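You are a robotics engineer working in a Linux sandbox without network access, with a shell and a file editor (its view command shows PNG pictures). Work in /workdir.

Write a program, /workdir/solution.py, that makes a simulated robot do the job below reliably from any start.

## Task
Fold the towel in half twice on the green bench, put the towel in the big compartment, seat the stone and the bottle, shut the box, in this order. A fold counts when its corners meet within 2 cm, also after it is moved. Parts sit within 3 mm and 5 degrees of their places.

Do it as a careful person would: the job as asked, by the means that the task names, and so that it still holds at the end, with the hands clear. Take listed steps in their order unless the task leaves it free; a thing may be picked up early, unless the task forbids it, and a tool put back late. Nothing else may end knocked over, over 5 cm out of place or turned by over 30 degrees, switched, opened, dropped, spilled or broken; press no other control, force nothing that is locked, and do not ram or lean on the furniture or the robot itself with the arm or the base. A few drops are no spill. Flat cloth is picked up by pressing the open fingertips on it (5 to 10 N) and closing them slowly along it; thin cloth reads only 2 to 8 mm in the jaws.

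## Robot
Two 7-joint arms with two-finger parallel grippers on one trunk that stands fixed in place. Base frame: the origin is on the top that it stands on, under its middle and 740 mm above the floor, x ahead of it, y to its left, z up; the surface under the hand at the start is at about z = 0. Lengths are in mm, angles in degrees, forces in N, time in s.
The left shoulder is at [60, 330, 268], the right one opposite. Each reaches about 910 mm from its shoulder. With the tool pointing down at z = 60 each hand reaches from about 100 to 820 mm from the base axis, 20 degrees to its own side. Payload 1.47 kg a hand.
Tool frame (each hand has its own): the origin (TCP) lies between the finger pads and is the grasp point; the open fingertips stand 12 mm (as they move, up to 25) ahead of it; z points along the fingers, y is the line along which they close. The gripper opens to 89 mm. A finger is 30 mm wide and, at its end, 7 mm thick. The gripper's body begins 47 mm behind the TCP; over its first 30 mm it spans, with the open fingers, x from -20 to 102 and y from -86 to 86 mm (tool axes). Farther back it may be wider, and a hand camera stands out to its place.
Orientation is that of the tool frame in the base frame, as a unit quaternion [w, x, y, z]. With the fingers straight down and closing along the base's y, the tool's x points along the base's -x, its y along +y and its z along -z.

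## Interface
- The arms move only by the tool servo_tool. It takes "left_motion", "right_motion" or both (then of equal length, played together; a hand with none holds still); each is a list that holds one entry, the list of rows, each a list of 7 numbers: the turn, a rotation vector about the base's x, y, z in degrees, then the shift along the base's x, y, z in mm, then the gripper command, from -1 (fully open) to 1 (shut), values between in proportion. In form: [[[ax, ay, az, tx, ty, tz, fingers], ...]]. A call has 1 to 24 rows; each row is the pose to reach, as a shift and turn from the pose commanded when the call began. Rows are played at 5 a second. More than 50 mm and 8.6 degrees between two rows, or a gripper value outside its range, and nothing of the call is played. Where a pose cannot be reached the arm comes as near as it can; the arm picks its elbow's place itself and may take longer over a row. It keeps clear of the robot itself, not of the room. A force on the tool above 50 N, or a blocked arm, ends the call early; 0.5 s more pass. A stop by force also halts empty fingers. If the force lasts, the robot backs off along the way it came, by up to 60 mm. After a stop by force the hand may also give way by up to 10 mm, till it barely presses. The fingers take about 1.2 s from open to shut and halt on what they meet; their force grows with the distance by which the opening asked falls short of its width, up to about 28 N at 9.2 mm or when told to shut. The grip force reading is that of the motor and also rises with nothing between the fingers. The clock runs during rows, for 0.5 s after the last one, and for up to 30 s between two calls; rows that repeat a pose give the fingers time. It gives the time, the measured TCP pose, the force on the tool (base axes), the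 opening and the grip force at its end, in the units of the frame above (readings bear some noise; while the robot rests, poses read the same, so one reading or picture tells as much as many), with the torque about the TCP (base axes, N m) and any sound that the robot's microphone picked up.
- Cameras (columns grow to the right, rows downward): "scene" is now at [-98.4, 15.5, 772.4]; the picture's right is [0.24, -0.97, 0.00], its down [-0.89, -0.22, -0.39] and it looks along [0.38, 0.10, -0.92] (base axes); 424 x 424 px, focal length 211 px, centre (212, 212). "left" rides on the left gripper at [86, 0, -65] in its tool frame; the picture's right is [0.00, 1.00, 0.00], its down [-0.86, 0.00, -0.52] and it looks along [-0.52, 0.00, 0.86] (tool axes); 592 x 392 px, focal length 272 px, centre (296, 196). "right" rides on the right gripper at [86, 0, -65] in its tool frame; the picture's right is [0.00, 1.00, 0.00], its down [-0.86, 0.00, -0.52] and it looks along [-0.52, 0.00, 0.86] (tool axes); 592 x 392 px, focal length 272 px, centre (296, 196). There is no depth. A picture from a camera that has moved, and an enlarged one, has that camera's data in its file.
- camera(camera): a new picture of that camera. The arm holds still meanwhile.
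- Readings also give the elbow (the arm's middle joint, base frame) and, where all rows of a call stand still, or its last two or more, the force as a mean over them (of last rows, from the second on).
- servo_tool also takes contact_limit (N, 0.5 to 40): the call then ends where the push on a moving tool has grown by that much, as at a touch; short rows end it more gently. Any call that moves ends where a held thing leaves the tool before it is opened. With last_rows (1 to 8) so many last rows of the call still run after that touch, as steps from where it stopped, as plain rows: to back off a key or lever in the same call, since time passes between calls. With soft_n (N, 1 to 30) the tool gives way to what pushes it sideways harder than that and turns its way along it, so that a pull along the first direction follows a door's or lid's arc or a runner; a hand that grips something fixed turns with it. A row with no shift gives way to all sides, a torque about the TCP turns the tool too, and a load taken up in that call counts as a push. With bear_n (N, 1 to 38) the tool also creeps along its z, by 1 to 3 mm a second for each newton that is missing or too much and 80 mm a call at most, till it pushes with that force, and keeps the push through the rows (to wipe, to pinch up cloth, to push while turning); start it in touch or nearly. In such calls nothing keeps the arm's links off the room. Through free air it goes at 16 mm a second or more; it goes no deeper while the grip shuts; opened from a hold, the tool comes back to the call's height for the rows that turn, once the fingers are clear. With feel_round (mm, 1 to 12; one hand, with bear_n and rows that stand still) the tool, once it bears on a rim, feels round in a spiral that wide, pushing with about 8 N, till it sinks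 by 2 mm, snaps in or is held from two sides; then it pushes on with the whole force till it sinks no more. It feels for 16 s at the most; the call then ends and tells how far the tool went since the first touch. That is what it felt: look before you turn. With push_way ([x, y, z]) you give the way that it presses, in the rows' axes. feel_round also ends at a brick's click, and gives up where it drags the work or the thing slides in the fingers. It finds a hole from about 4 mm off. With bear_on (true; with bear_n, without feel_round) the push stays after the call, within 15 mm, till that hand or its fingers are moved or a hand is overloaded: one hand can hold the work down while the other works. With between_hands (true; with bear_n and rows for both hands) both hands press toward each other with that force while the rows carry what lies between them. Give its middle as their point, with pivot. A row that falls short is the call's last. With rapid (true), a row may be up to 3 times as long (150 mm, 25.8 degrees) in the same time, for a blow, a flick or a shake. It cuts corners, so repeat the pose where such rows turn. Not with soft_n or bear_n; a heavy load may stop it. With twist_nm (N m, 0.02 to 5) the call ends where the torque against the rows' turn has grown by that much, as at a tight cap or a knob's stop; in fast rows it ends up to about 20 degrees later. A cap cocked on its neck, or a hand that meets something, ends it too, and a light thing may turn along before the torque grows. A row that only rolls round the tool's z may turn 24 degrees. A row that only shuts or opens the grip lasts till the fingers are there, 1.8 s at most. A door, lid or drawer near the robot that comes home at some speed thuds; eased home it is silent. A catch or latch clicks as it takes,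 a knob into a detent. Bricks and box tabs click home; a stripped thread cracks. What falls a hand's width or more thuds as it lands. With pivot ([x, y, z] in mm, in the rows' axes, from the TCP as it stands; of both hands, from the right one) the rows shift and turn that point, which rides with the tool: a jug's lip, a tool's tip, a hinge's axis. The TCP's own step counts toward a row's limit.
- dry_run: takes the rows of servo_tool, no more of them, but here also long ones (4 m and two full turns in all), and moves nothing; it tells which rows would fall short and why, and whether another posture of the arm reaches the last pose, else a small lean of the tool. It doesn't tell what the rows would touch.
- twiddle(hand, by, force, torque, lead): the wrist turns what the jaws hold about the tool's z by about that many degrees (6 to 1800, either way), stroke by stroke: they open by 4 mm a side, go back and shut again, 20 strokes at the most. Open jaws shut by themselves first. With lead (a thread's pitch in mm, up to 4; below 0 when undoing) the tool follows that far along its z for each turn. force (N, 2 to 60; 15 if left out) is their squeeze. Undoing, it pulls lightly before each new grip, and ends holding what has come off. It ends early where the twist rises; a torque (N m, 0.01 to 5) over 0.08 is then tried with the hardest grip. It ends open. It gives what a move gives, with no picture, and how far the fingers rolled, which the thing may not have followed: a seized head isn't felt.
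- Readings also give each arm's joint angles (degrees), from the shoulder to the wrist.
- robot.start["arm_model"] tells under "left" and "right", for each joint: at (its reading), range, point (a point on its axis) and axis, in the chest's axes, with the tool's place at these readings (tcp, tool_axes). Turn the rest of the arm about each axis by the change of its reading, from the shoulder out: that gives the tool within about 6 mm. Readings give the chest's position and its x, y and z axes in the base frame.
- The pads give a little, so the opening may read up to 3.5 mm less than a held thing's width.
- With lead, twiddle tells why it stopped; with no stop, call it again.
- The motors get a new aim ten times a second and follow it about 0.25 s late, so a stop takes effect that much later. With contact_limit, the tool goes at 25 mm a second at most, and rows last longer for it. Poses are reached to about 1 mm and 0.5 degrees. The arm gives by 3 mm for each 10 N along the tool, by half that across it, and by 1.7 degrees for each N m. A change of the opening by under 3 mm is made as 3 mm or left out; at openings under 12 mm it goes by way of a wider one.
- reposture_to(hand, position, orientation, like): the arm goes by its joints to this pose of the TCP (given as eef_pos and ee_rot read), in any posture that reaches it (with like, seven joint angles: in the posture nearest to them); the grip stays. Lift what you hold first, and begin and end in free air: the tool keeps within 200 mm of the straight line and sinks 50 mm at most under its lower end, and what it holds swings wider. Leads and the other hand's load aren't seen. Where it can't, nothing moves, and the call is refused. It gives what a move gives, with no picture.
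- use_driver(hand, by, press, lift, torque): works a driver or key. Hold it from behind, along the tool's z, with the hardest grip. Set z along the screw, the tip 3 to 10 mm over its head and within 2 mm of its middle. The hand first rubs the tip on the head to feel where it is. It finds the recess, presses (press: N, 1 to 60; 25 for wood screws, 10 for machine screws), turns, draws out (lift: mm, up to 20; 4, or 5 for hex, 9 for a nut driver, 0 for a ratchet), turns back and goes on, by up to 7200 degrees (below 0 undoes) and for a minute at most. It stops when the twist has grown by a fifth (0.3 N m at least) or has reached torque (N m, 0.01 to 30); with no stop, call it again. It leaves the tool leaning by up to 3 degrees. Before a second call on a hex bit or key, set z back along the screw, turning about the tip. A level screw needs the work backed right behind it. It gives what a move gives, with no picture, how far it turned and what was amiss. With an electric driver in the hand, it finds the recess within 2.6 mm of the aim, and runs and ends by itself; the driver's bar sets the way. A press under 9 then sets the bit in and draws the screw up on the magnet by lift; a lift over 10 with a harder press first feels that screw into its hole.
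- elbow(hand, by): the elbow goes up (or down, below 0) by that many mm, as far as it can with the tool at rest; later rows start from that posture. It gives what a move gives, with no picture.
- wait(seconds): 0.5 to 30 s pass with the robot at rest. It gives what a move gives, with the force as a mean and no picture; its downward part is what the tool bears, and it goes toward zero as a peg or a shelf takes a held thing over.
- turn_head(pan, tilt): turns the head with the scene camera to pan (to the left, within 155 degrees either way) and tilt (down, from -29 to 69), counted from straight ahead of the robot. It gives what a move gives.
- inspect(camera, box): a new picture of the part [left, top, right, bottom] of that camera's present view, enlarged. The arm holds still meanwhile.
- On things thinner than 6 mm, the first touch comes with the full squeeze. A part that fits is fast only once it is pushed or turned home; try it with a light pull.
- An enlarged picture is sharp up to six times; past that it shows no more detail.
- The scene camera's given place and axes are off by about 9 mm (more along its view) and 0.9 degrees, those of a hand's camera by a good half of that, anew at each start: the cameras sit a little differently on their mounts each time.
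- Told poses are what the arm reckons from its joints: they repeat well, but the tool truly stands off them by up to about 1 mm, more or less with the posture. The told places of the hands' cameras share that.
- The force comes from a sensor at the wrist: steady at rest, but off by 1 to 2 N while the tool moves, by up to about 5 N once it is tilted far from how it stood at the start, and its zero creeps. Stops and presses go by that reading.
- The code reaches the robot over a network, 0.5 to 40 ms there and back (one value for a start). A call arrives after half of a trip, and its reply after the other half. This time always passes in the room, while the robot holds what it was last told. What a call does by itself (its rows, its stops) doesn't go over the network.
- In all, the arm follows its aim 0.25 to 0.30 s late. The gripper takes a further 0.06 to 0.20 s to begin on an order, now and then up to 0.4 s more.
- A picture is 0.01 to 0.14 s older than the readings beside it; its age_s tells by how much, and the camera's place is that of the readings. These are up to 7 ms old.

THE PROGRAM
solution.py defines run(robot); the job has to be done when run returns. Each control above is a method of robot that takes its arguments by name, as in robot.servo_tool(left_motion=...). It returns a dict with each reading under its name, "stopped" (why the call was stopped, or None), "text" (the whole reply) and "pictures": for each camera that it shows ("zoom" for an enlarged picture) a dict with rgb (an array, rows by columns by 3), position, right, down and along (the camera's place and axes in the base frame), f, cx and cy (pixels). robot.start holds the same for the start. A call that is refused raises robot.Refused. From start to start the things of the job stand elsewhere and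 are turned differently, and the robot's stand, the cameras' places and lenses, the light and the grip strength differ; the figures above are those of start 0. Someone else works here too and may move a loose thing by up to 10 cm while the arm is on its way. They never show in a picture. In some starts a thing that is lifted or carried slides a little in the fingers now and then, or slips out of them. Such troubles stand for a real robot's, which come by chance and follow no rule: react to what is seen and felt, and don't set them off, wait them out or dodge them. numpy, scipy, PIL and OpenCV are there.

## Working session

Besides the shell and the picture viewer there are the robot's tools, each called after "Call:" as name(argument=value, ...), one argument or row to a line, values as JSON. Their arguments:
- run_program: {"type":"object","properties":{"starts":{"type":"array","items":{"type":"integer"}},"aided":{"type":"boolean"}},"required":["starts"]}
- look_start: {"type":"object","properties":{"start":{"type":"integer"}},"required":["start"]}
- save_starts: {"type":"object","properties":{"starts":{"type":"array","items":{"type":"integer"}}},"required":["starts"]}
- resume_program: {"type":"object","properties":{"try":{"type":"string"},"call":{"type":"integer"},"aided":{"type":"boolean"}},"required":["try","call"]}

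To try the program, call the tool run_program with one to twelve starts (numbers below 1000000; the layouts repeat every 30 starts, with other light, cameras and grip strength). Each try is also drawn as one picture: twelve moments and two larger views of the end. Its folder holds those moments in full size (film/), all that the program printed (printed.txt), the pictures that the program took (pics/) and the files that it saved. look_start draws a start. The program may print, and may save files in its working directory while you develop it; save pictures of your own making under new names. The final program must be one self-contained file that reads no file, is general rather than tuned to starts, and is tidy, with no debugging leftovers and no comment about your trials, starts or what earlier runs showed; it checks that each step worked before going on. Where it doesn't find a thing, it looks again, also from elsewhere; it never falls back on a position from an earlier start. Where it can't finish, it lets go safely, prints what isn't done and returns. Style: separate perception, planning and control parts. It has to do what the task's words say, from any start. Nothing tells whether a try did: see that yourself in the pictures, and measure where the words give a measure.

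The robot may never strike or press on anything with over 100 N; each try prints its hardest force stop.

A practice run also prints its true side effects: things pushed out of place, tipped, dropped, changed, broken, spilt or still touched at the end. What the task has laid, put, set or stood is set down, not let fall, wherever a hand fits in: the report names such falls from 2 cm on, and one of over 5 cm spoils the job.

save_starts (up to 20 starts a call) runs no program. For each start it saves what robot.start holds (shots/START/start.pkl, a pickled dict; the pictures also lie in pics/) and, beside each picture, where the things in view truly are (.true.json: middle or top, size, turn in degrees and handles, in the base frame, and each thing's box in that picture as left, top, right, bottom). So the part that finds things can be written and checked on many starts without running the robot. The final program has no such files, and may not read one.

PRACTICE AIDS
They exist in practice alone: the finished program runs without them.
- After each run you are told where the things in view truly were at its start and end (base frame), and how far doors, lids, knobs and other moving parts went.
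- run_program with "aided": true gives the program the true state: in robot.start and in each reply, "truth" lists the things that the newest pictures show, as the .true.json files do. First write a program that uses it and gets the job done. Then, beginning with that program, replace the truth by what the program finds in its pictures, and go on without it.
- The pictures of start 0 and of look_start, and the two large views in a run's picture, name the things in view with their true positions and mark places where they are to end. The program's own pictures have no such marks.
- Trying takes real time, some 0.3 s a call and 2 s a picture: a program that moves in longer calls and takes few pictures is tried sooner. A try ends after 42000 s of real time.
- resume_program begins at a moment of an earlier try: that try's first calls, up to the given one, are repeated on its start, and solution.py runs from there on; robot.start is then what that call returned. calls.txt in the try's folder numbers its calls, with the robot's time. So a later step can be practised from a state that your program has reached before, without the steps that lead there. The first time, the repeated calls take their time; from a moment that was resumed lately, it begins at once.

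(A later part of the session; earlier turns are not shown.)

```bash
cd /workdir && grep -h NUDGE runs/216*/log.txt | cut -c1-120; python3 dev/t36.py 217_start287 53 470 | head -20; grep -n "NUDGE" runs/217_start287/log.txt | tail -9 | cut -c1-120; sed -n 1,215p src/h_control.py
```

```text
[295 475s] NUDGE True [-0.2  0.5  0.8] [-21.  -36.4   0. ] [0.3 0.1 0.5]
[309 500s] NUDGE True [0.7 1.4 1.5] [-21.  -36.4   0. ] [ 0.4 -0.4  0.4]
[143 225s] NUDGE True [ 0.2  0.1 -5. ] [-40.6  10.9   0. ] [ 0.4 -0.2  0.1]
[183 287s] NUDGE True [ 0.   0.4 26.6] [29.7 29.7  0. ] [-0.1  1.7  1. ]
[197 308s] NUDGE True [ 0.1  0.1 -3.5] [21.  36.4  0. ] [-0.1  0.3  0.2]
[303 485s] NUDGE True [ 0.1  0.6 -0.6] [10.9 40.6  0. ] [-0.2  0.3  0.7]
53 box 260 -143 31 -83 0; 53 stone 175 242 13 -33 0; 53 bottle 52 232 23 127 0; 53 lid 367 524 20 83 0; 
67:[500 998s] NUDGE True [1.2 1.2 5.3] [10.9 40.6  0. ] [ 0.6 -0.4  0.9]
69:[513 1026s] NUDGE True [0.8 0.4 5.6] [10.9 40.6  0. ] [ 0.2 -0.5  0.6]
73:[528 1056s] NUDGE True [0.3 0.9 5.7] [10.9 40.6  0. ] [ 0.4 -0.3  0.6]
75:[541 1084s] NUDGE True [1.  0.6 3.7] [10.9 40.6  0. ] [ 0.9 -0.5  0.5]
77:[551 1107s] NUDGE True [0.7 0.3 5. ] [10.9 40.6  0. ] [ 1.3 -0.2  1. ]
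79:[561 1131s] NUDGE True [0.3 0.2 5.7] [10.9 40.6  0. ] [ 0.7 -0.1  0.5]
181:[1304 2463s] NUDGE True [ 0.1 -0.3  7.6] [-29.7 -29.7   0. ] [-1.4 -0.9  5. ]
183:[1317 2490s] NUDGE True [ 0.3 -0.   7.6] [-29.7 -29.7   0. ] [-0.2 -0.2  0.9]
185:[1330 2517s] NUDGE True [-0.2  0.2  7.4] [-29.7 -29.7   0. ] [-0.4 -0.6  1.1]


# ======================================================================================
# Control
# ======================================================================================

def persist(step, tries):
    """Repeats a step, which looks anew each time, till it goes through."""
    for tries_left in range(tries - 1, -1, -1):
        try:
            return step()
        except Trouble:
            if not tries_left:
                raise


class Arms:
    """Moves the arms and keeps the last readings and the commanded poses."""

    ROWS_PER_CALL = 21

    def __init__(self, robot):
        self.robot = robot
        self.reply = robot.start
        self.aim = {hand: self.pose(hand) for hand in HANDS}
        self.opening = {hand: min(self.width(hand) + 0.1, FULL_OPENING) for hand in HANDS}
        self.refused = []

    def pose(self, hand):
        w, x, y, z = self.reply[f"{hand}_ee_rot"]
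        return Pose(np.array(self.reply[f"{hand}_eef_pos"], float), Rotation.from_quat([x, y, z, w]).as_matrix())

    def joints(self, hand):
        return np.array(self.reply[f"{hand}_joint angles"], float) * JOINT_SIGNS[hand]

    def width(self, hand):
        return float(self.reply[f"{hand}_grip_width"])

    def holds_cloth(self, hand):
        return self.opening[hand] < 1 and self.width(hand) > 0.8

    def force(self, hand):
        return np.array(self.reply[f"{hand}_wrist_force"], float)

    def _rows(self, hand, poses, openings):
        """The rows for these poses; a hand that has fallen behind catches up over several of them."""
        aim, last, rows = self.aim[hand], self.aim[hand], []
        for pose, opening in zip(poses, openings):
            shift, swing = pose.point - last.point, turn_vector(pose.axes @ last.axes.T)
            part = 1 / max(1.0, norm(shift) / 49.0, norm(swing) / 8.5)
            last = Pose(last.point + part * shift, turn_matrix(part * swing) @ last.axes)
            rows.append([*turn_vector(last.axes @ aim.axes.T), *(last.point - aim.point), np.clip(1 - 2 * opening / FULL_OPENING, -1, 1)])
        return [np.array(rows).tolist()]

    def play(self, paths, openings=None, lenient=False, **options):
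        """Plays a list of poses for each given hand. Returns whether a touch that was asked for ended it.

        With `lenient` the hands go on when something leaves their fingers or they fall a little short of a pose.
        """
        count = max(len(path) for path in paths.values())
        paths = {hand: list(path) + [path[-1]] * (count - len(path)) for hand, path in paths.items()}
        grips = {hand: np.broadcast_to((openings or self.opening)[hand], count) for hand in paths}
        first = 0
        while first < count:
            part = slice(first, min(first + self.ROWS_PER_CALL, count))
            motions = {f"{hand}_motion": self._rows(hand, paths[hand][part], grips[hand][part]) for hand in paths}
            try:
                self.reply = self.robot.servo_tool(**motions, **options)
            except self.robot.Refused as refusal:
                raise Trouble(f"a move was refused: {refusal}")
            stopped = self.reply["stopped"] or ""
            hitch = re.search(r"row (\d+).*left the tool", stopped) if stopped else re.search(r"out of reach.*?row (\d+)", self.reply["text"])
            first = min(first + max(int(hitch[1]), 1), part.stop) if hitch else part.stop
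            for hand in paths:
                self.opening[hand] = float(grips[hand][first - 1])
                lost = stopped or hitch or "bear_n" in options or "soft_n" in options
                self.aim[hand] = self.pose(hand) if lost else paths[hand][first - 1]
            if "as much as was asked" in stopped or "feel_round" in options:
                return True
            near = all(norm(self.pose(hand).point - paths[hand][first - 1].point) < (80 if stopped else 30) for hand in paths)
            if (stopped or hitch) and not (lenient and hitch and near):
                raise Trouble(stopped or "out of reach")
        return False

    def move(self, goals, step=45.0, settle=0, **options):
        """Takes the given hands on straight ways to their goals, all arriving together."""
        count = max(len(straight(self.aim[hand], goal, step)) for hand, goal in goals.items())
        return self.play({hand: straight(self.aim[hand], goal, count=count) + [goal] * settle
                          for hand, goal in goals.items()}, **options)

    def shift(self, hand, shift, **options):
        return self.move({hand: self.aim[hand].shifted(shift)}, **options)

    def settle(self, hand, goal):
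        """Moves to `goal` and takes up what the arm falls short of it."""
        self.move({hand: goal}, settle=1)
        pose = self.pose(hand)
        self.move({hand: Pose(2 * goal.point - pose.point, goal.axes @ pose.axes.T @ goal.axes)}, settle=1)

    def grip(self, openings, rows=1):
        ramps = {hand: np.linspace(self.opening[hand], opening, rows + 1)[1:] for hand, opening in openings.items()}
        self.play({hand: [self.aim[hand]] * rows for hand in openings}, ramps, lenient=True)

    def open(self, hand):
        if self.opening[hand] < FULL_OPENING - 0.5:
            self.grip({hand: FULL_OPENING})

    def lead(self, hand, route, weights=1.0, **options):
        """Leads the tool along the way that it takes as the arm goes through these postures; joints of more weight go slower."""
        legs = [np.linspace(start, goal, int(norm((goal - start) * weights) / 7) + 2)[1:]
                for start, goal in zip([self.joints(hand), *route], route)]
        self.play({hand: [arm_chain(hand, joints)[2] for joints in np.concatenate([*legs, [route[-1]] * 2])]}, **options)

    def ease(self, hand, joints):
        """Takes a load gently to a posture."""
        try:
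            self.lead(hand, [joints], [1.6, 1.6, 1.6, 1.6, 1.0, 1.0, 1.0])
        except Trouble:
            if self.reply["stopped"]:
                raise
        self.reposture(hand, joints)

    def reposture(self, hand, joints):
        pose = arm_chain(hand, joints)[2]
        x, y, z, w = Rotation.from_matrix(pose.axes).as_quat()
        try:
            self.reply = self.robot.reposture_to(hand=hand, position=pose.point.tolist(), orientation=[w, x, y, z],
                                                 like=(joints * JOINT_SIGNS[hand]).tolist())
        except self.robot.Refused:
            self.refused.append((hand, joints))
            self.lead(hand, [joints])
            self.refused.pop()
        arrived = norm(self.pose(hand).point - pose.point) < 4.0
        self.aim[hand] = pose if arrived else self.pose(hand)
        if self.reply["stopped"] or not arrived:
            raise Trouble(self.reply["stopped"] or "the arm did not reach its posture")

    def raise_elbow(self, hand):
        with contextlib.suppress(self.robot.Refused):
            self.reply = self.robot.elbow(hand=hand, by=200.0)

    def wait(self, seconds):
        self.reply = self.robot.wait(seconds=seconds)


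class Eyes:
    """Takes the pictures and learns how the cameras sit on their mounts."""

    def __init__(self, arms):
        self.arms = arms
        self.mounts = {name: [] for name in (*HANDS, "scene")}
        self.last = {}

    def _view(self, name, picture):
        mount = np.median(self.mounts[name], axis=0) if self.mounts[name] else np.zeros(6)
        return View(picture, mount, self.last[name].bench_tint if name in self.last else None)

    def look(self, name):
        view = self._view(name, self.arms.robot.camera(camera=name)["pictures"][name])
        if name in HANDS and self.arms.width(name) > FULL_OPENING - 1 and len(self.mounts[name]) < 7:
            mount = hand_camera_mount(view, self.arms.pose(name), self.arms.width(name))
            if mount is not None:
                self.mounts[name].append(mount)
                view = view.mounted(np.median(self.mounts[name], axis=0))
        self.last[name] = view
        return view

    def turn_head(self, pan, tilt):
        self.arms.reply = self.arms.robot.turn_head(pan=float(pan), tilt=tilt)
        return self.look("scene")

    def enlarge(self, name, points):
        """A new picture of that part of a camera's last view in which these points lie."""
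        whole = self.last[name]
        pixels, size = whole.project(points), np.array(whole.rgb.shape[1::-1])
        sides = size * min((np.ptp(pixels, axis=0) / size).max(), 1.0)
        first = ((pixels.min(0) + pixels.max(0) - sides) / 2).clip(0, size - sides)
        box = [int(value) for value in (*first, *(first + sides))]
        return self._view(name, self.arms.robot.inspect(camera=name, box=box)["pictures"]["zoom"])


class Workplace:
    """Keeps what is known about the bench and takes the hands safely about it."""

    def __init__(self, robot):
        self.arms = Arms(robot)
        self.eyes = Eyes(self.arms)
        self.bench = self.wall = self.edges = self.towel = None
        self.things = {}

    @property
    def room(self):
        prisms = {name: thing.prism for name, thing in self.things.items()}
        if self.towel is not None:
            prisms["towel"] = self.towel.prism
        point, normal = self.wall
        return Room(self.bench, [(point + normal * (20.0 if self.eyes.mounts["scene"] else 50.0), normal)], prisms,
                    self.arms.refused)

    def _route(self, hand, joints, load=None):
        arms = self.arms
        room = self.room.without(load.name) if load else self.room
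        points = arms.pose(hand).inward(load.skin) if load else None

        def gap_of(postures):
            return posture_gap(hand, postures, room, arms.joints(other(hand)), arms.width(hand), points)

        route = find_route(hand, arms.joints(hand), joints, gap_of, room, bool(load))
        if route is None:
            arms.refused.append((hand, joints))
            raise Trouble(f"no clear way for the {hand} arm")
        return route

    def go(self, hand, joints, load=None):
        if abs(self.arms.joints(hand)[2]) > 45:
```

```bash
cd /workdir && cat dev/off.py; ls runs/217_start287/s*.pkl | head -30 | tr '\n' ' '; python3 dev/t36.py 217_start287 53 1640 | tr ';' '\n' | grep stone; cat src/f_route.py
```

```text
from views import *
def room_of(path):
    d=pickle.load(open('/workdir/runs/'+path,'rb')); things={n:Thing(n,Pose(**p)) for n,p in d['things'].items()}
    p,n=d['wall']; return Room(Rect(**d['bench']),[(p+20*n,n)],{k:t.prism for k,t in things.items()},[]),things
runs/217_start287/s053.pkl runs/217_start287/s1009.pkl runs/217_start287/s1084.pkl runs/217_start287/s1116.pkl runs/217_start287/s1179.pkl runs/217_start287/s1208.pkl runs/217_start287/s1231.pkl runs/217_start287/s1260.pkl runs/217_start287/s1292.pkl runs/217_start287/s1368.pkl runs/217_start287/s1424.pkl runs/217_start287/s1457.pkl runs/217_start287/s1490.pkl runs/217_start287/s1522.pkl runs/217_start287/s1640.pkl runs/217_start287/s492.pkl runs/217_start287/s595.pkl runs/217_start287/s627.pkl runs/217_start287/s700.pkl runs/217_start287/s735.pkl runs/217_start287/s784.pkl runs/217_start287/s819.pkl runs/217_start287/s904.pkl runs/217_start287/s933.pkl runs/217_start287/s957.pkl runs/217_start287/s980.pkl  53 stone 175 242 13 -33 0
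 546 stone 171 236 13 -36 0
 1386 stone 404 472 103 -38 0 l25
 1397 stone 406 471 13 -38 0


@dataclass
class Room:
    """What the arms have to keep clear of: walls as (point, inward normal), named prisms, refused (hand, joints)."""
    bench: Rect
    walls: list
    prisms: dict
    refused: list = field(default_factory=list)

    def without(self, *names):
        return replace(self, prisms={name: prism for name, prism in self.prisms.items() if name not in names})

    def with_open_box(self, wall=BOX_WALL):
        """The same room with the four walls of the box, made so thick on their outside, in place of its whole body."""
        if "box" not in self.prisms:
            return self
        box = self.prisms["box"]
        length, width = np.array(box.size) + 2 * (wall - BOX_WALL)
        sides = [((end * (length - wall) / 2, 0), (wall, width)) for end in (-1, 1)]
        sides += [((0, end * (width - wall) / 2), (length, wall)) for end in (-1, 1)]
        walls = {index: Rect(box.outward(middle), box.yaw, size, box.height) for index, (middle, size) in enumerate(sides)}
        return replace(self, prisms={**self.without("box").prisms, **walls})

    def around(self, thing):
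        """The room as the fingers find it beside a thing: without that thing and what it lies on."""
        room = self.without(thing.name)
        prisms = dict((room.with_open_box(50.0) if room.prisms["box"].distance(thing.centre) < 0 else room).prisms)
        if "lid" in prisms:
            prisms["knob"] = disc(prisms["lid"].centre, 20.0, KNOB[:, 2].max())
        return replace(self, prisms={name: prism for name, prism in prisms.items() if prism.distance(thing.centre) > 0})

    def clearance(self, points):
        """How far points on the bench lie from its edge and from all that stands on it."""
        return reduce(np.minimum, (prism.distance(points) for prism in [*self.prisms.values(), *FEET]), -self.bench.distance(points))


def posture_gap(hand, joints, room, other_joints, opening=FULL_OPENING, load=None):
    """Least distance of a travelling arm from everything; `load` has points of a held thing, in tool axes."""
    tool = arm_chain(hand, joints)[2]
    prisms = [*room.prisms.values(), *FEET, disc((0, 0), 2000.0, HULLS["box"][:, 2].max())]
    gaps = [room_gap(hand, joints, room.walls), things_gap(tool, gripper_points(opening), prisms),
            arms_gap({hand: joints, other(hand): other_joints})]
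    if load is not None:
        walls = [Rect(point - 500 * normal, heading(normal), (1000, 4000), 2000.0) for point, normal in room.walls]
        gaps.append(things_gap(tool, load, prisms + walls + [disc((-30, 0), 50, 500)]))
        points = tool.point[..., None, :] + load[::2] @ np.swapaxes(tool.axes, -1, -2)
        for arm, posture, last in ((hand, joints, 3), (other(hand), other_joints, 6)):
            distances = norm(points[..., None, :] - arm_spheres(arm, posture)[..., None, SPHERE_JOINTS <= last, :])
            gaps.append((distances - SPHERE_RADII[SPHERE_JOINTS <= last]).min((-1, -2)))
    return np.min(gaps, axis=0)


def posture_margin(hand, joints, room, opening=FULL_OPENING):
    """How far a posture is from those that the robot cannot or will not take beside the resting other arm."""
    spheres = arm_spheres(hand, joints)[..., WRIST_SPHERES, :]
    margins = [3 * (joint_slack(joints) - 3), reach_slack(joints), room_gap(hand, joints, room.walls) - 13,
               things_gap(arm_chain(hand, joints)[2], gripper_points(opening), FEET[2:4]) - 21,
               arms_gap({hand: joints, other(hand): resting_posture(other(hand))}) - 32, 3 * (joints[..., 5] - 6)]
    for prism in [*room.prisms.values(), disc((0, 0), 2000.0)]:
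        gaps = np.maximum(prism.distance(spheres), spheres[..., 2] - prism.height) - SPHERE_RADII[WRIST_SPHERES]
        margins.append(3 * gaps.min(-1))
    margins += [3 * (np.abs(joints - posture).max(-1) - 12) for arm, posture in room.refused if arm == hand]
    return np.nan_to_num(np.min(margins, axis=0), nan=-99.0)


def tucked_posture(hand, swing, radius, height, wrist):
    point = at_height(SHOULDER[hand][:2] + radius * direction(swing), height)
    joints = upright_posture(hand, Pose(point, tool_axes(swing + 180)))
    joints[[0, 6]] = swing, wrist
    return joints


def leg_is_plain(hand, postures):
    """Whether the tool stays so near its straight line that the arm takes this leg as it is."""
    points = arm_chain(hand, postures)[2].point
    line = points[-1] - points[0]
    along = ((points - points[0]) @ line / max(line @ line, 1.0)).clip(0, 1)[:, None]
    sag = min(points[0, 2], points[-1, 2]) - points[:, 2].min()
    return norm(points - points[0] - along * line).max() < 160.0 and sag < 35.0


def exposure(points, room):
    """How much of a load's way leads near the bench's edge, high over it or across the box."""
    risks = (190 + room.bench.distance(points)).clip(0) / 80 + (points[:, 2] - 130).clip(0) / 150
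    return norm(np.diff(points, axis=0)) @ (risks ** 2 + 0.8 * (room.prisms["box"].distance(points) < 20))[1:]


def find_route(hand, start, goal, gap_of, room, laden=False):
    """Postures to pass on the way to `goal` so that `gap_of` stays wide, or None."""
    def legs_of(route):
        return [np.linspace(a, b, int(np.abs(b - a)[:6].max() / 3 + abs(b[6] - a[6]) / 12) + 3) for a, b in zip(route, route[1:])]

    def cost_of(route):
        risk = exposure(arm_chain(hand, np.concatenate(legs_of(route)))[2].point, room) if laden else 0.0
        return (np.abs(np.diff(route, axis=0)).max(1) + 35).sum() + risk

    wanted = min(35.0, gap_of(start) - 3.0, gap_of(goal) - 3.0)
    routes = [[start, goal]]
    for parts in ([0.5], [0.0], [1.0], [0.0, 1.0], [0.25, 0.75], [0.0, 0.5, 1.0], [0.0, 0.33, 0.67, 1.0]):
        for radius, height in itertools.product((430, 340, 260, 210), (135,) * laden + (180, 300, 420)):
            between = [start + (goal - start) * part for part in parts]
            routes.append([start, *(tucked_posture(hand, joints[0] + joints[2], radius, height, joints[6]) for joints in between), goal])
    best, best_gap = None, min(8.0, wanted)
    for route in sorted(routes, key=cost_of):
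        legs = legs_of(route)
        gap = gap_of(np.concatenate(legs)).min()
        if gap > best_gap - 1e-6 and all(leg_is_plain(hand, leg) for leg in legs) and all(
                posture_margin(hand, posture, room) > 0 for posture in route[1:-1]):
            best, best_gap = route[1:], gap
            if gap >= wanted:
                break
    return best


def resting_posture(hand):
    side = 1 if hand == "left" else -1
    return tucked_posture(hand, side * 55.0, 320.0, 260.0, 0.0)
```

```bash
cd /workdir/dev && cat views.py | head -20; cat > t50.py <<'E'
from off import *
room,things=room_of('217_start287/s053.pkl')
d=pickle.load(open('/workdir/runs/217_start287/s053.pkl','rb'))
towel=Towel([load(f'/workdir/runs/217_start287/v{v:03d}.pkl') for v in d['views']],room.bench)
print(towel.prism, things['stone'].prism, towel.prism.distance(things['stone'].prism.corners()))
th=things['stone']
for name,r in (('no towel',room),('towel',replace(room,prisms={**room.prisms,'towel':towel.prism}))):
    grips,widths,costs=grips_of(th,False)
    for hand in HANDS:
        a=access(hand,th.pose.then(grips),r.around(th),widths+FINGER_ROOM,90.)
        print(name,hand,(a>0).sum(),a.max(),[(int(widths[i]),int(costs[i]),round(a[i])) for i in np.flatnonzero(a>0)[:8]])
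print(plan_seating(th,things['box'],room))
h,t,s=plan_nudge(th,r); print(h,t.axes.round(2),t.point,s)
E
python3 t50.py; grep -n "def prism" -A8 ../src/d_towel.py; grep -n "def covers" -A6 ../src/d_towel.py
```

```text
from truth import *
import pickle,glob,sys,os
np.set_printoptions(precision=2,suppress=True,linewidth=200)
def load(f):
    d=pickle.load(open(f,'rb')); v=View(d['pic'],d['mount']); v.d=d
    v.truth={t['name']:t for t in d['truth'] or []}
    v.tool={h:Pose(np.array(p),np.array(a)) for h,(p,a,w) in d['tool'].items()}; v.width={h:w for h,(p,a,w) in d['tool'].items()}
    v.cam=d['cam']; v.file=f
    return v
def run_views(r):
    return [load(f) for f in sorted(glob.glob(f'/workdir/runs/{r}/v*.pkl'))]
def true_thing(v,n):
    t=v.truth.get(NAMES[n])
    return t and Thing(n,standing(t['centre'],t['yaw'],t['centre'][2]-t['size'][2]/2))
def save(ims,cols=3,out='/workdir/dev/m.png'):
    h=max(i.shape[0] for i in ims); w=max(i.shape[1] for i in ims)
    ims=[np.pad(i,((0,h-i.shape[0]),(0,w-i.shape[1]),(0,0))) for i in ims]
    while len(ims)%cols: ims.append(np.zeros_like(ims[0]))
    cv2.imwrite(out,np.vstack([np.hstack(ims[i:i+cols]) for i in range(0,len(ims),cols)])[...,::-1])
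Rect(centre=array([219.07, 127.93]), yaw=22.674625396728516, size=(198.3132781982422, 163.18287658691406), height=50.0, rim=0.0) Rect(centre=array([174.03, 240.64]), yaw=146.84625625610352, size=(74.99998474121094, 25.000009536743164), height=np.float64(25.0), rim=0.0) [63.78  1.73 15.77 77.83]
no towel left 7 21.055218412291055 [(25, 42, 21), (25, 35, 19), (25, 106, 21), (25, 99, 16), (75, 76, 2), (25, 106, 21), (25, 99, 18)]
no towel right 15 22.565080067994273 [(25, 42, 21), (25, 35, 23), (25, 28, 7), (25, 106, 21), (25, 99, 21), (25, 92, 6), (25, 134, 13), (25, 148, 22)]
towel left 0 -12.974395657615617 []
towel right 0 -19.666501139236146 []
None
right [[ 0.84  0.26 -0.48]
 [ 0.22 -0.97 -0.13]
 [-0.5   0.   -0.87]] [185.75 243.78  46.01] [21.   36.37  0.  ]
167:    def covers(self, prism):
168-        return self.depth_inside(prism.centre) > 0
169-
170-    def overlaps(self, prism):
171-        return (prism.distance(self.outline) < -10).sum() > 40
172-
173-    def is_seen_by(self, view):
```

```bash
cd /workdir && grep -A12 "COURSE shift" runs/217_start284/log.txt | tail -22 | cut -c1-230; grep -h "STOP" runs/217*/log.txt | cut -c1-110 | sed 's/row [0-9]*//; s/^\[[^]]*\]//' | sort | uniq -c; sed -n 500,767p src/g_strokes.py
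```

```text
[356 640s] TOWEL seen flip top 18 [[-14,-4,10],[-5,-3,1],[-4,-4,2],[-5,-7,15]] 11 15
[356 640s] COURSE shift (Jaw(hand='right', side=-1, lean=0.0),) 35.68 [[387.0, 253.0, -135.0]] [ 338.6  277.4 -134.5]
[367 661s] SLIDE 7.5 [341.1 277.7  24.4] [ 2.2 -1.1  7.9] 58.0
[382 680s] folded? [8.2 7.1] 0.99
[382 680s] TOWEL seen flip top 18 [[-16,-6,10],[-7,-4,1],[-6,-5,2],[-7,-8,15]] 10 15
[382 680s] COURSE shift (Jaw(hand='right', side=-1, lean=0.0),) 38.29 [[337.0, 277.0, -224.0]] [ 409.3  252.7 -134.5]
[393 705s] SLIDE 7.5 [408.  253.7  24.8] [-1.8  0.6  7.7] 57.6
[410 728s] folded? [8.7 7.1] 0.99
[410 728s] TOWEL seen flip top 18 [[-20,-6,10],[-10,-4,1],[-10,-5,3],[-11,-9,15]] 11 15
[410 728s] COURSE shift (Jaw(hand='left', side=-1, lean=0.0),) 32.43 [[408.0, 240.0, -135.0]] [ 415.9  403.7 -134.5]
[417 745s] SCOOP stow 1 Jaw(hand='left', side=1, lean=24.0) [[384.4 461.8 -89.4   8.   46. ]] [[ 386.8 -385.2 -217.5   16.   -15. ]] [ 0.  -2.6  0.1] 3.21
[426 762s] SLIDE 7.5 [417.2 400.   24.8] [ 0.7 -2.1  6.8] 58.3
[432 773s] TOWEL pushed top 16 [[13,3,7],[11,2,-15],[6,2,-8],[3,7,9]] 11 26
[436 784s] TOWEL bitten 4.4 top 29 [[19,1,23],[5,4,15],[7,2,21],[12,5,29]] 10 16
[439 795s] TOWEL carried top 220 [[2,-45,209],[-12,-34,216],[-2,-41,217],[5,-40,219]] 9 19
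[440 800s] TOWEL landed top 39 [[33,-2,28],[21,9,39],[31,2,37],[38,4,37]] 10 20
[452 820s] INSIDE -0.47 23586.72
[452 820s] TOWEL inside top 26 [[430,-362,17],[443,-379,7],[441,-376,9],[435,-376,24]] 16 24
[470 844s] box again [ 1.4 -0.1] -0.02
[473 847s] box again [ 0.9 -0.3] -0.22
[476 851s] high 5.38 [ 0.1  0.4 -2.3] [-0.1  0.3  5.4]
[477 853s] high -0.89 [-0.6  1.2  8.4] [ 1.4 -0.8 -0.9]
      1  STOP servo_tool stopped in  (left hand): it sank and bears again, or is held from two sides [
      9  STOP servo_tool stopped in  (left hand): the held thing left the tool
      1  STOP servo_tool stopped in  (right hand): the arm was blocked (upper arm on something outside
     12  STOP servo_tool stopped in  (right hand): the held thing left the tool
        """For each of the runs and each edge: the cost of sliding a folded towel that far straight out to it."""
        handles = np.concatenate([placed(self.edges, 56.0 + run) for run in self.RUNS])
        costs = [self._passing(stance, [(handles + [0, 0, turned], 0.0, 0.0, SHIFT.opening)]).reshape(len(self.RUNS), -1)
                 for stance, turned in itertools.product(SHIFT.stances, self.HANDLE_TURNS[:2])]
        return np.maximum.accumulate(costs, 1).min(0) + tightness(2 * np.minimum.accumulate(self._lane(self.edges, 40.0 + self.RUNS)))

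    def _berths(self, stroke):
        """The berths for a scooped stroke, the (stance, tilts) pairs that may make it, and for each pair its cost at each berth."""
        if stroke not in self.berths:
            berths, pairs = placed(self.edges, -OVERHANG, -stroke.sheet.centre[1]), list(itertools.product(stroke.stances, stroke.tilts))
            costs = np.array([self._scooping(stroke, berths, *pair) for pair in pairs])
            costs += tightness(5 * self._lane(self.edges, np.arange(40.0, stroke.length, 30.0)).min(0))
            if stroke.kind == "flip":
                costs += np.min([self._costs(hold) for hold in stroke.next_holds(berths)], axis=0).clip(max=200.0) / 4
            self.berths[stroke] = berths, pairs, costs - costs.min(initial=999.0)
        return self.berths[stroke]

    def _scooping(self, stroke, berths, stance, tilts):
        """What it costs a stance to scoop the towel up at these berths and to lay it down."""
        keys = [(12.0, 60.0, tilts[0], FULL_OPENING), (52.0, 2.0, SCOOP_TILT, FULL_OPENING), (SCOOP_DEPTH, 95.0, tilts[0], 3.0)]
        keys += [(*key, 3.0) for key in stroke.scoop_keys(*tilts)[::4 if stroke.kind == "flip" else 3]]
        if stroke.kind == "flip":
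            keys.append((stroke.length, 60.0, tilts[1], 30.0))
            laying = self.feeling(stance[0].reversed, placed(berths, stroke.length, 0.0, 180.0), -stroke.side)
        else:
            laying = self._workable(stroke, stance)[1].min(initial=np.inf)
        return self._passing(stance, [(*stroke.frames(berths, along), *rest) for along, *rest in keys]) + laying + stroke.tilts.index(tilts)

    def feeling(self, jaw, frames, side):
        """What it costs a jaw to feel the tips of a twice folded towel that lies to that side of these frames."""
        keys = [(placed(frames, along, aside * side), height, -12.0, 3.0) for along, aside, height in ((12, 4, 12), (12, -25, 85))]
        return self._passing((replace(jaw, lean=0.0),), keys) / 2

    def _meeting(self, pinch, jaw):
        """Where the hands meet after a pinch: with room for the arms, and over a clear part of the bench."""
        if (pinch, jaw) not in self.meetings:
            meetings = [Meeting.after(pinch, jaw, (x, y, 480.0), swing)
                        for x, y, swing in itertools.product((350, 385, 420), range(-120, 121, 60), (0.0, 14.0, -14.0))]
            self.meetings[pinch, jaw] = min(meetings, key=lambda meeting: tightness(meeting.margin(self.room) / 1.5)
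                                            - min(self.room.clearance(meeting.top[:2]), 120) / 60)
        return self.meetings[pinch, jaw]

    @staticmethod
    def _sheets(stroke, frames):
        return np.stack([placed(frames, *point)[..., :2] for point in stroke.sheet.lattice(50)], -2)

    def _free_frames(self, stroke):
        """The stations at which the cloth has room, how much, and the cost of the strokes that would follow."""
        if stroke.kind == "stow":
            middles = np.array([(*self.compartment.centre, self.compartment.yaw + turned) for turned in range(0, 360, 90)])
            return placed(middles, -64.0, -68.0 * stroke.side), np.full(4, 99.0), np.zeros(4)
        frames = np.array(list(itertools.product(range(0, 680, 22), range(-506, 507, 22), range(0, 360, 15))), float)
        middles = placed(frames, stroke.sheet.centre[0])[:, :2]
        frames = frames[np.max([norm(middles - SHOULDER[hand][:2]) for hand in HANDS], axis=0) < 760]
        inland = np.minimum(self.clearance, -self.room.bench.distance(self.grid.points) - 28)
        margins = self.grid.read(inland, self._sheets(stroke, frames), -99.0).min(1)
        free = np.flatnonzero(margins > 0)
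        free = free[np.linspace(0, len(free) - 1, min(len(free), 2500)).astype(int)]
        onward = np.array([self._costs(hold) for hold in stroke.next_holds(frames[free])])
        onward = np.minimum(onward - onward.min(initial=999.0), 2 * self.SHIFTING)
        return frames[free], margins[free], onward.min(0)

    def _workable(self, stroke, stance):
        """The stations at which a stance can make a stroke, their costs and the hands' difference in winding."""
        if stroke not in self.frames:
            self.frames[stroke] = self._free_frames(stroke)
        if (stroke, stance) not in self.stations:
            (frames, margins, onward), first = self.frames[stroke], None
            for key in ((stroke.way[-1][0] - stroke.release[1], 45.0), *stroke.way[::-1]):
                _, margin, winding = self._poise_at(stroke, stance, frames, key)
                first = winding if first is None else first
                keep = (margin > 0) & (winding == first).all(0)
                frames, margins, onward, first = frames[keep], np.minimum(margins, margin)[keep], onward[keep], first[:, keep]
            if stroke.kind == "stow" and len(frames):
                ways = np.moveaxis([self._poise_at(stroke, stance, frames, key)[0] for key in stroke.way], 2, 0)
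                margins = np.minimum(margins, [way_margin(stance, postures_at(stance, way[0]), way, self.room) - 3 for way in ways])
                onward = self.feeling(*stance, frames, stroke.side).clip(max=20.0)
            self.stations[stroke, stance] = frames, tightness(margins) + onward, first[0] - first[-1]
        return self.stations[stroke, stance]

    def _poise_at(self, stroke, stance, frames, key):
        along, height = key
        tilts, opening = (TILTS, 3.0) if height > 50 else ({"spread": TILTS[:3], "halve": (20.0, 5.0), "stow": (0.0, -5.0, 15.0, -15.0)}[stroke.kind], 30.0)
        if stroke is HALVE and key == HALVE.way[SIGHTING]:
            tilts = TILTS[::2]
        enough = 9.0 if stroke.kind == "stow" and height < 50 else 25.0
        return poise(stance, stroke.frames(frames, along), height, tilts, self.room, opening, enough)

    def _passing(self, stance, keys):
        """What it costs a hand to pass one (frames, height, tilt, opening) after another."""
        _, margins, turns = zip(*(poise(stance, [frames], height, [tilt], self.room, opening) for frames, height, tilt, opening in keys))
        return tightness(np.min(margins, axis=0) * (np.ptp(turns, axis=0)[0] == 0)) + stance[0].lean / 8

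    def _taking(self, hold, stance):
        """For holds with arrays of frames: the jaws' first states, and what it costs a stance to make the stroke."""
        stroke = hold.stroke
        bitten, margin, winding = poise(stance, hold.bites, 0.0, TILTS[:1], self.room, stroke.opening + 6)
        states = [bitten]
        for *place, height in stroke.lifts:
            lifted, good = bitten.copy(), margin > 0
            lifted[:, good], high, high_winding = poise(stance, [placed(hold.bites[0][good], *place)], height, TILTS, self.room)
            margin[good] = np.where((high_winding == winding[:, good]).all(0), np.minimum(margin[good], high), 0.0)
            states.append(lifted)
        laying = 0.0 if stroke.kind == "pinch" else self._workable(stroke, stance)[1].min(initial=np.inf)
        return states, tightness(margin) + laying + 2 * stance[0].lean

    def _crowding(self, points, loose, share=1.0):
        """The cost of the loose things that lie in the way of each set of points."""
        return sum(self.in_the_way[name] * (prism.distance(points).min(-1, initial=999) < share * LEEWAY[name]) for name, prism in loose.items())

    def _docking(self, hold, loose):
        """For a scoop's hold with an array of frames: the cost of each way by each berth, and whether one slide gets there."""
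        berths, _, costs = self._berths(hold.stroke)
        offsets, inwards = hold.bites[0][:, None] - berths, direction(berths[:, 2])
        run, aside, turned = (offsets[..., :2] * inwards).sum(-1), np.abs((offsets[..., :2] * left_of(inwards)).sum(-1)), np.abs(wrap(offsets[..., 2]))
        pushing = self.pushing[np.searchsorted(self.RUNS[:-1], run), np.arange(len(berths))]
        lined_up = (turned < 16) & (aside < 16) & (run < self.RUNS[-1]) & np.isfinite(pushing)
        ways = np.where(lined_up, pushing + run / 60, self.pushing[5] + 3 * self.SHIFTING + np.hypot(run - 200, aside) / 20) + turned / 12
        lanes = np.concatenate([self._sheets(hold.stroke, placed(berths, ahead)) for ahead in (0.0, 90.0)], -2)
        return ways + costs.min(0) + 2 * self._crowding(lanes, loose, 0.3), lined_up

    def _costs(self, hold, loose=None):
        """For holds with arrays of frames: the cost of the stroke in the best stance."""
        if hold.stroke.scooped:
            return self._docking(hold, loose or {})[0].min(1, initial=np.inf)
        return np.min([self._taking(hold, stance)[1] for stance in hold.stroke.stances], axis=0)

    def onward(self, stroke, stance, carry, joints, loose, dread=1.0):
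        """The best course for jaws that start from these postures and first pass the states `carry`, or None.

        `dread` weighs the cost of having loose things in the way.
        """
        frames, costs, twists = self._workable(stroke, stance)
        winding, sheets = windings(stance, carry[0], [joints[jaw.hand] for jaw in stance]), self._sheets(stroke, frames)
        costs = np.where(twists == winding[0] - winding[-1], costs + norm(frames[:, :2] - carry[0][0, :2]) / 150, np.inf)
        costs += dread * self._crowding(sheets, loose)
        for _ in range(12):
            if not np.isfinite(costs).any():
                break
            best = costs.argmin()
            keys = [self._poise_at(stroke, stance, frames[best:best + 1], key) for key in stroke.way]
            unwind = 360.0 * (keys[0][2][0, 0] - winding[0])
            lay = [states[:, 0] + [0, 0, unwind, 0, 0] for states, _, _ in keys]
            middle = glide([carry[-1], lay[0]], 10.0)
            middle = middle[len(middle) // 2]
            middle[:, 3] = lay[0][:, 3]
            leaving = np.c_[placed(lay[-1], -stroke.release[1]), lay[-1][:, 3:] + [60.0, 0]]
            for pull in (0.0, 0.3, 0.6):
                via = middle + np.r_[pull * ((420.0, 0.0) - middle[:, :2].mean(0)), 0, 0, 0]
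                if way_margin(stance, joints, [*carry, via, *lay, leaving], self.room) > 0:
                    return Course(stroke, stance, frames[best] + [0, 0, unwind], [*carry, via, lay[0]], lay[1:], costs[best])
            costs[(norm(frames[:, :2] - frames[best, :2]) < 40) & (np.abs(wrap(frames[:, 2] - frames[best, 2])) < 20)] = np.inf
        return None

    def halving(self, meeting, loose):
        """The best course on from a meeting of the hands, or None."""
        courses = [self.onward(HALVE, stance, [state], joints, loose) for stance, state, joints in meeting.hangs()]
        return min(filter(None, courses), key=lambda course: course.cost, default=None)

    def spreading(self, hand, top, loose):
        """A course that lays down a towel which hangs from a hand near `top`, or None."""
        stance = (Jaw(hand, SIDES[hand]),)
        for facing, tilt in itertools.product((180.0, 135.0, 225.0), (20.0, 0.0, 40.0, -20.0)):
            state = np.array([[*top[:2], facing, 420.0, tilt]])
            joints = postures_at(stance, state)
            if arm_margin(hand, joints[hand], self.room, 3.0) > 0 and (course := self.onward(SPREAD, stance, [state], joints, loose, dread=20.0)):
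                return course
        return None

    def _course(self, hold, stance, carry, loose):
        joints = postures_at(stance, carry[0])
        if hold.stroke.kind == "pinch":
            meeting = self._meeting(hold.stroke, *stance)
            sequel = way_margin(stance, joints, carry, self.room) > 0 and self.halving(meeting, loose)
            return sequel and Course(hold.stroke, stance, sequel.station, carry, [], sequel.cost, meeting, sequel)
        return self.onward(hold.stroke, stance, carry, joints, loose)

    def _scoop(self, stroke, berth, stance, tilts):
        """The course of a scooped stroke from a berth on, or None."""
        states = [stroke.state(berth, *key) for key in stroke.scoop_keys(*tilts)]
        joints = postures_at(stance, states[0])
        if way_margin(stance, joints, states, self.room) <= 0:
            return None
        return Course(stroke, stance, berth, states[:13], states[13:], 0.0) if stroke.kind == "flip" else self.onward(stroke, stance, states, joints, {})

    def _slides(self, start, steps, costs):
        """Courses that slide the towel, pressed at the frame `start`, by the best of some steps for each stance."""
        for stance, turned in itertools.product(SHIFT.stances, self.HANDLE_TURNS) if len(steps) else ():
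            totals = costs + self._passing(stance, [(start + part * steps + [0, 0, turned], 0.0, 0.0, SHIFT.opening) for part in (0, 0.5, 1)])
            states = [np.r_[start + part * steps[totals.argmin()] + [0, 0, turned], 0.0, 0.0][None] for part in (0, 1)]
            if np.isfinite(totals.min()) and way_margin(stance, postures_at(stance, states[0]), states, self.room, SHIFT.opening) > 0:
                yield Course(SHIFT, stance, states[1][0, :3], states[:1], states[1:], totals.min())

    def _pushes(self, hold, loose):
        """Courses that slide the towel straight to a berth and scoop it up there."""
        stroke, (frame,) = hold.stroke, hold.bites
        berths, pairs, scooping = self._berths(stroke)
        (costs,), (lined_up,) = self._docking(replace(hold, bites=[frame[None]]), loose)
        for index in np.flatnonzero(lined_up & np.isfinite(costs)):
            for pair in np.argsort(scooping[:, index])[:np.isfinite(scooping[:, index]).sum()]:
                if sequel := self._scoop(stroke, berths[index], *pairs[pair]):
                    step = stroke.handle(berths[index]) - stroke.handle(frame)
                    slides = self._slides(stroke.handle(frame), np.r_[step[:2], wrap(step[2])][None], costs[[index]])
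                    yield from (replace(slide, sequel=sequel) for slide in slides)
                    break
                scooping[pair, norm(berths - berths[index]) < 45] = np.inf

    def _shifts(self, hold, towel, loose):
        """Courses that slide the towel to where a hold can be taken with room to spare."""
        if towel.overlaps(self.box):
            return []
        if hold.stroke.scooped:
            self._berths(hold.stroke)[2][:, self._docking(replace(hold, bites=[hold.bites[0][None]]), loose)[1][0]] += self.SHIFTING / 2
        start = np.r_[towel.prism.centre, hold.bites[0][2]]
        steps = np.array(list(itertools.product(range(-360, 361, 24), range(-360, 361, 24), range(-180, 181, 18))), float)
        steps[:, 2] += wrap(self.room.bench.yaw - start[2], 18.0)
        allowed, rim = -8.0 if hold.stroke.scooped else 30.0, at_height(towel.outline[::20], 0.0)

        def rims(part):
            return np.stack([moved(point, start, start + part * steps) for point in rim], 1)

        def squeeze(part):
            return -self.grid.read(self.clearance, rims(part), -99.0).min(1)

        steps = steps[(squeeze(1.0) < allowed - 7 * hold.stroke.scooped) & (norm(steps) > 20)]
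        first, *midway, last = (squeeze(part) for part in np.linspace(0, 1, 10))
        midway = np.max(midway, axis=0)
        costs = norm(steps[:, :2]) / 40 + np.abs(steps[:, 2]) / 16 + 0.2 * (midway.clip(0) + (last + 10).clip(0))
        costs += 2 * self._crowding(np.concatenate([rims(part) for part in (0.3, 0.6, 1.0)], 1), loose, 0.3)
        keep = midway < np.maximum(1.5 * allowed, first + 5)
        steps, costs = steps[keep], costs[keep]
        for slip in np.array([(0, 0, 0), (18, 18, 12), (-18, -18, 12), (18, -18, -12), (-18, 18, -12)]) / (1 + hold.stroke.scooped):
            costs = costs + self._costs(hold.moved(start, start + steps + slip), loose).clip(max=90.0 if any(slip) else np.inf) / (8 if any(slip) else 1.2)
            keep = np.argsort(costs)[:min(np.isfinite(costs).sum(), 400)]
            steps, costs = steps[keep], costs[keep]
        return self._slides(start, steps, costs * 0.75 + hold.cost)

    def courses(self, holds, towel, loose, shifts_made):
        """Courses for these holds or towards them, the most promising first. `loose` has the things that can be put aside."""
        options = [(course.cost, None, None, course) for hold in holds if hold.stroke.scooped for course in self._pushes(hold, loose)]
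        for stroke in {hold.stroke for hold in holds if not hold.stroke.scooped}:
            group = [hold for hold in holds if hold.stroke == stroke]
            for stance in stroke.stances:
                carry, costs = self._taking(Hold(stroke, list(np.swapaxes([hold.bites for hold in group], 0, 1))), stance)
                options += [(group[index].cost + costs[index], group[index], stance, [states[:, index] for states in carry])
                            for index in np.flatnonzero(np.isfinite(costs))]
        shifting = self.SHIFTING * (1 + shifts_made)
        options += [(hold.cost + shifting + 15, hold, None, None) for hold in sorted(holds, key=lambda hold: hold.cost)[:4]]
        while options:
            options.sort(key=lambda option: -option[0])
            cost, hold, stance, carry = options.pop()
            if hold is None:
                yield carry
            elif stance is None:
                options += [(course.cost + shifting, None, None, course) for course in self._shifts(hold, towel, loose)]
            elif course := self._course(hold, stance, carry, loose):
                yield replace(course, cost=cost)


def plan_approach(course, room):
    """The posture just over the bite, or None if the arm cannot get there."""
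    (jaw,), opening = course.stance, course.stroke.opening
    joints, idle = upright_posture(jaw.hand, jaw.pose(course.carry[0][0] + [0, 0, 0, 85.0, 0])), resting_posture(other(jaw.hand))
    refused = any(arm == jaw.hand and np.abs(joints - posture).max() < 2 for arm, posture in room.refused)
    if refused or min(arm_margin(jaw.hand, joints, room, opening), pair_margin({jaw.hand: joints})) <= 0:
        return None
    route = find_route(jaw.hand, resting_posture(jaw.hand), joints, lambda trial: posture_gap(jaw.hand, trial, room, idle, opening), room)
    return joints if route else None
```

```bash
cd /workdir/dev && grep -h "SCOOP stow" ../runs/217_start28[34]/log.txt | cut -c1-170; grep -h -B3 -A3 "was blocked" ../runs/217*/log.txt | cut -c1-330; cat > t51.py <<'E'
from off import *
for r in sys.argv[1:]:
    f=sorted(glob.glob(f'/workdir/runs/{r}/s*.pkl'))[0].split('runs/')[1]
    room,things=room_of(f); d=pickle.load(open('/workdir/runs/'+f,'rb'))
    p=StrokePlanner(room,things['box'],d['edges'])
    for side in (1,-1):
        st=STOWS[side]; frames=p._free_frames(st)[0]
        for fr in frames:
            ok=[f"{s[0].hand[0]}{s[0].side}{'L'*(s[0].lean>0)}:{c:.0f}" for s in st.stances for g,c in zip(*p._workable(st,s)[:2]) if norm(g-fr)<1 and np.isfinite(c)]
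            print(r,side,fr.round(),'feel',[f"{h[0]}{s}:{float(p.feeling(Jaw(h,s),fr[None],side)[0]):.0f}" for h in HANDS for s in (1,-1)],'stow',ok)
E
python3 t51.py 217_start283 217_start284; sed -n 215,330p ../src/h_control.py
```

```text
[348 579s] SCOOP stow 1 Jaw(hand='right', side=1, lean=0.0) [[ -72.7 -162.6    0.9    8.    46. ]] [[ 311.7 -396.9 -205.    16.    15. ]] [-4.1 -0.1 -0.2] 3.47
[417 745s] SCOOP stow 1 Jaw(hand='left', side=1, lean=24.0) [[384.4 461.8 -89.4   8.   46. ]] [[ 386.8 -385.2 -217.5   16.   -15. ]] [ 0.  -2.6  0.1] 3.21
[761 1300s] TROUBLE stopped in row 15 (right hand): the held thing left the tool; the commanded pose is now the measured one
[779 1324s] STOP servo_tool stopped in row 5 (right hand): the held thing left the tool
[779 1325s] TROUBLE stopped in row 5 (right hand): the held thing left the tool; the commanded pose is now the measured one
[799 1358s] STOP servo_tool stopped in row 6 (right hand): the arm was blocked (upper arm on something outside) [ 55.3 -30.7  -0.2 140.   -0.2  70.7   0.1] [ 18.3 -62.7  31.  164.5  27.9  77.   32. ]
[799 1361s] TROUBLE stopped in row 6 (right hand): the arm was blocked (upper arm on something outside); the commanded pose is now the measured one
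[804 1368s] SLID [ 0.1 -0.1  1.2  0.  -0.6 -0. ]
[828 1409s] SLID [-0.5  0.1  2.4 -0.  -0.6  0. ]
[828 1409s] box again [ 1.1 -0.1] -0.24
217_start283 1 [ 182. -438.  -25.] feel ['l1:inf', 'l-1:inf', 'r1:inf', 'r-1:inf'] stow []
217_start283 1 [ 304. -490.   65.] feel ['l1:inf', 'l-1:inf', 'r1:5', 'r-1:5'] stow []
217_start283 1 [ 356. -369.  155.] feel ['l1:inf', 'l-1:inf', 'r1:inf', 'r-1:inf'] stow ['r1:43', 'r-1:43', 'r1L:27']
217_start283 1 [ 234. -317.  245.] feel ['l1:inf', 'l-1:inf', 'r1:inf', 'r-1:inf'] stow []
217_start283 -1 [ 240. -315.  -25.] feel ['l1:inf', 'l-1:inf', 'r1:inf', 'r-1:inf'] stow ['l-1L:27', 'r-1L:27']
217_start283 -1 [ 180. -433.   65.] feel ['l1:inf', 'l-1:inf', 'r1:inf', 'r-1:inf'] stow []
217_start283 -1 [ 298. -492.  155.] feel ['l1:inf', 'l-1:inf', 'r1:inf', 'r-1:inf'] stow ['r1:43', 'r-1:43', 'r1L:38', 'r-1L:34']
217_start283 -1 [ 358. -374.  245.] feel ['l1:inf', 'l-1:inf', 'r1:5', 'r-1:inf'] stow []
217_start284 1 [ 436. -367.  142.] feel ['l1:inf', 'l-1:inf', 'r1:2', 'r-1:2'] stow ['r1:6', 'r-1:6', 'l1L:24', 'r1L:4', 'r-1L:9']
217_start284 1 [ 329. -290.  232.] feel ['l1:inf', 'l-1:inf', 'r1:inf', 'r-1:inf'] stow ['r1:41', 'r-1:45', 'r-1L:24']
217_start284 1 [ 251. -397.  322.] feel ['l1:inf', 'l-1:inf', 'r1:inf', 'r-1:inf'] stow ['r1:25', 'r-1:25', 'l-1L:27', 'r1L:29', 'r-1L:24']
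217_start284 1 [ 359. -474.  412.] feel ['l1:inf', 'l-1:inf', 'r1:2', 'r-1:2'] stow ['r1:9', 'r-1:9', 'l-1L:41', 'r1L:6']
217_start284 -1 [ 353. -475.  142.] feel ['l1:inf', 'l-1:inf', 'r1:inf', 'r-1:inf'] stow ['r1:27', 'r-1:27', 'r1L:23', 'r-1L:29']
217_start284 -1 [ 437. -373.  232.] feel ['l1:inf', 'l-1:inf', 'r1:2', 'r-1:inf'] stow ['r1:5', 'r-1:24', 'r-1L:24']
217_start284 -1 [ 334. -289.  322.] feel ['l1:inf', 'l-1:inf', 'r1:2', 'r-1:2'] stow ['r1:9', 'r-1:9', 'l-1L:24', 'r1L:8', 'r-1L:4']
217_start284 -1 [ 251. -392.  412.] feel ['l1:inf', 'l-1:inf', 'r1:inf', 'r-1:inf'] stow ['r1:36', 'r-1:36', 'r1L:28']
        if abs(self.arms.joints(hand)[2]) > 45:
            self.arms.raise_elbow(hand)
        if np.abs(joints - self.arms.joints(hand)).max() > 1.0:
            for posture in self._route(hand, joints, load):
                (self.arms.ease if load else self.arms.reposture)(hand, posture)

    @staticmethod
    def _posture(hand, pose):
        joints = upright_posture(hand, pose)
        if joint_slack(joints) < 0:
            raise Trouble(f"the {hand} arm cannot take that pose")
        return joints

    def travel(self, hand, pose, load=None):
        self.go(hand, self._posture(hand, pose), load)

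    def steer(self, hand, pose):
        """Like `travel`, but slowly and with the tool led all along its way."""
        self.arms.lead(hand, self._route(hand, self._posture(hand, pose)), lenient=True)

    def rise(self, *hands):
        """Takes the hands up from the bench, round whatever part of the robot is over them."""
        for _ in range(3):
            low = {hand: self.arms.aim[hand].at(125.0) for hand in hands if self.arms.aim[hand].point[2] < 115.0}
            try:
                return low and self.arms.move(low)
            except Trouble:
                for hand in low:
                    self._give_way(hand)

    def rest(self, *hands):
        """Takes the hands out of the way; where one is in the other's way, it parts them first."""
        self.rise(*hands)
        order = sorted(hands, key=lambda hand: norm(self.arms.aim[hand].point - SHOULDER[hand]))
        for tries_left in range(5, -1, -1):
            try:
                for hand in order:
                    self.go(hand, resting_posture(hand))
                return
            except Trouble:
                self.arms.refused[:] = [(arm, joints) for arm, joints in self.arms.refused if (joints != resting_posture(arm)).any()]
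                if not tries_left:
                    raise
                (self._give_way if tries_left % 3 else self._unwind)(hand)
                order = [other(hand), hand]

    def _unwind(self, hand):
        """Leaves it to the arm to find its way out of a twisted posture."""
        swing = heading(self.arms.aim[hand].point - SHOULDER[hand])
        for radius, wrist in itertools.product((400.0, 300.0), (self.arms.joints(hand)[6] / 2, 0.0)):
            joints = tucked_posture(hand, swing, radius, 300.0, wrist)
            if posture_margin(hand, joints, self.room) > 0:
                with contextlib.suppress(Trouble):
                    return self.arms.reposture(hand, joints)

    def _give_way(self, hand):
        """Rights a hand and shifts it a little, the way that gives its arm the most room."""
        arms, aim = self.arms, self.arms.aim[hand]
        axes = turn_matrix(35 * np.cross(UP, aim.axes[:, 2])) @ aim.axes
        goals = [Pose(aim.point + 40 * unit(way), axes) for way in itertools.product((-1, 0, 1), (-1, 0, 1), (0, 1))]
        postures = np.array([follow(hand, arms.joints(hand), [goal])[0] for goal in goals])
        margins = np.minimum(arm_margin(hand, postures, self.room.without("towel").with_open_box(), arms.width(hand)),
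                             arms_gap({hand: postures, other(hand): arms.joints(other(hand))}) - 33)
        with contextlib.suppress(Trouble):
            arms.move({hand: goals[margins.argmax()]}, step=15.0, lenient=True)

    def _aim_camera(self, target, distance, avoid=None):
        """Points a hand's camera at a target from well away from the point `avoid`. Returns the hand, or None."""
        for hand in sorted(HANDS * 2, key=lambda hand: abs(norm(target - SHOULDER[hand]) - 480)):
            joints = looking_posture(hand, target, distance, self.room, self.arms.joints(hand), avoid)
            if joints is not None:
                self.rest(other(hand))
                self.rise(hand)
                with contextlib.suppress(Trouble):
                    self.go(hand, joints)
                    self.arms.open(hand)
                    return hand
        self.rest(*HANDS)
        self.overlook()
        return None

    def overlook(self):
        return self.eyes.turn_head(self.bench.centre[1] / 15 if self.bench else 0.0, 62.0)

    def look_at(self, target, distance=340.0, avoid=None):
        hand = self._aim_camera(target, distance, avoid)
        return self.eyes.look(hand) if hand else self.eyes.enlarge("scene", target + drum(200, 0, 40))

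    def scan(self, points, distance):
        """Three enlarged pictures of some points from a row of places, and then one of all that is round them."""
        arms, target = self.arms, (points.min(0) + points.max(0)) / 2
        hand = self._aim_camera(target, distance) or self._aim_camera(target, 400.0)
        if hand is None:
            raise Trouble("no hand gets a look at the towel")
        whole, start = self.eyes.look(hand), arms.aim[hand]
        shifts = np.linspace(-0.38, 0.38, 11)[:, None] * distance * start.axes[:, 1]
        ends = []
        for way in (shifts[5::-1], shifts[5:]):
            postures = follow(hand, arms.joints(hand), [start.shifted(shift) for shift in way])
            gaps = posture_gap(hand, postures, self.room, arms.joints(other(hand)))
            ends.append(way[np.cumprod(np.minimum(posture_margin(hand, postures, self.room), gaps - 10)[1:] > 0).sum()])
        views = []
        for shift in np.linspace(*ends, 3)[[0, 2, 1]]:
            arms.move({hand: start.shifted(shift)}, settle=2, lenient=True)
            views.append(self.eyes.enlarge(hand, points - shift))
        return views + [whole]

    def _note(self, views, names):
        """Notes where the views show the named things."""
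        found = [find_thing(view, name, self.bench) for view in views for name in names]
        for thing, _ in sorted(found, key=lambda match: -match[1]):
            if thing and thing.name not in self.things and all(
                    known.prism.distance(thing.centre) > 0 for known in self.things.values()):
                self.things[thing.name] = turn_insert_ahead(views, thing) if thing.name == "box" else thing

    def search(self, names, looks):
```

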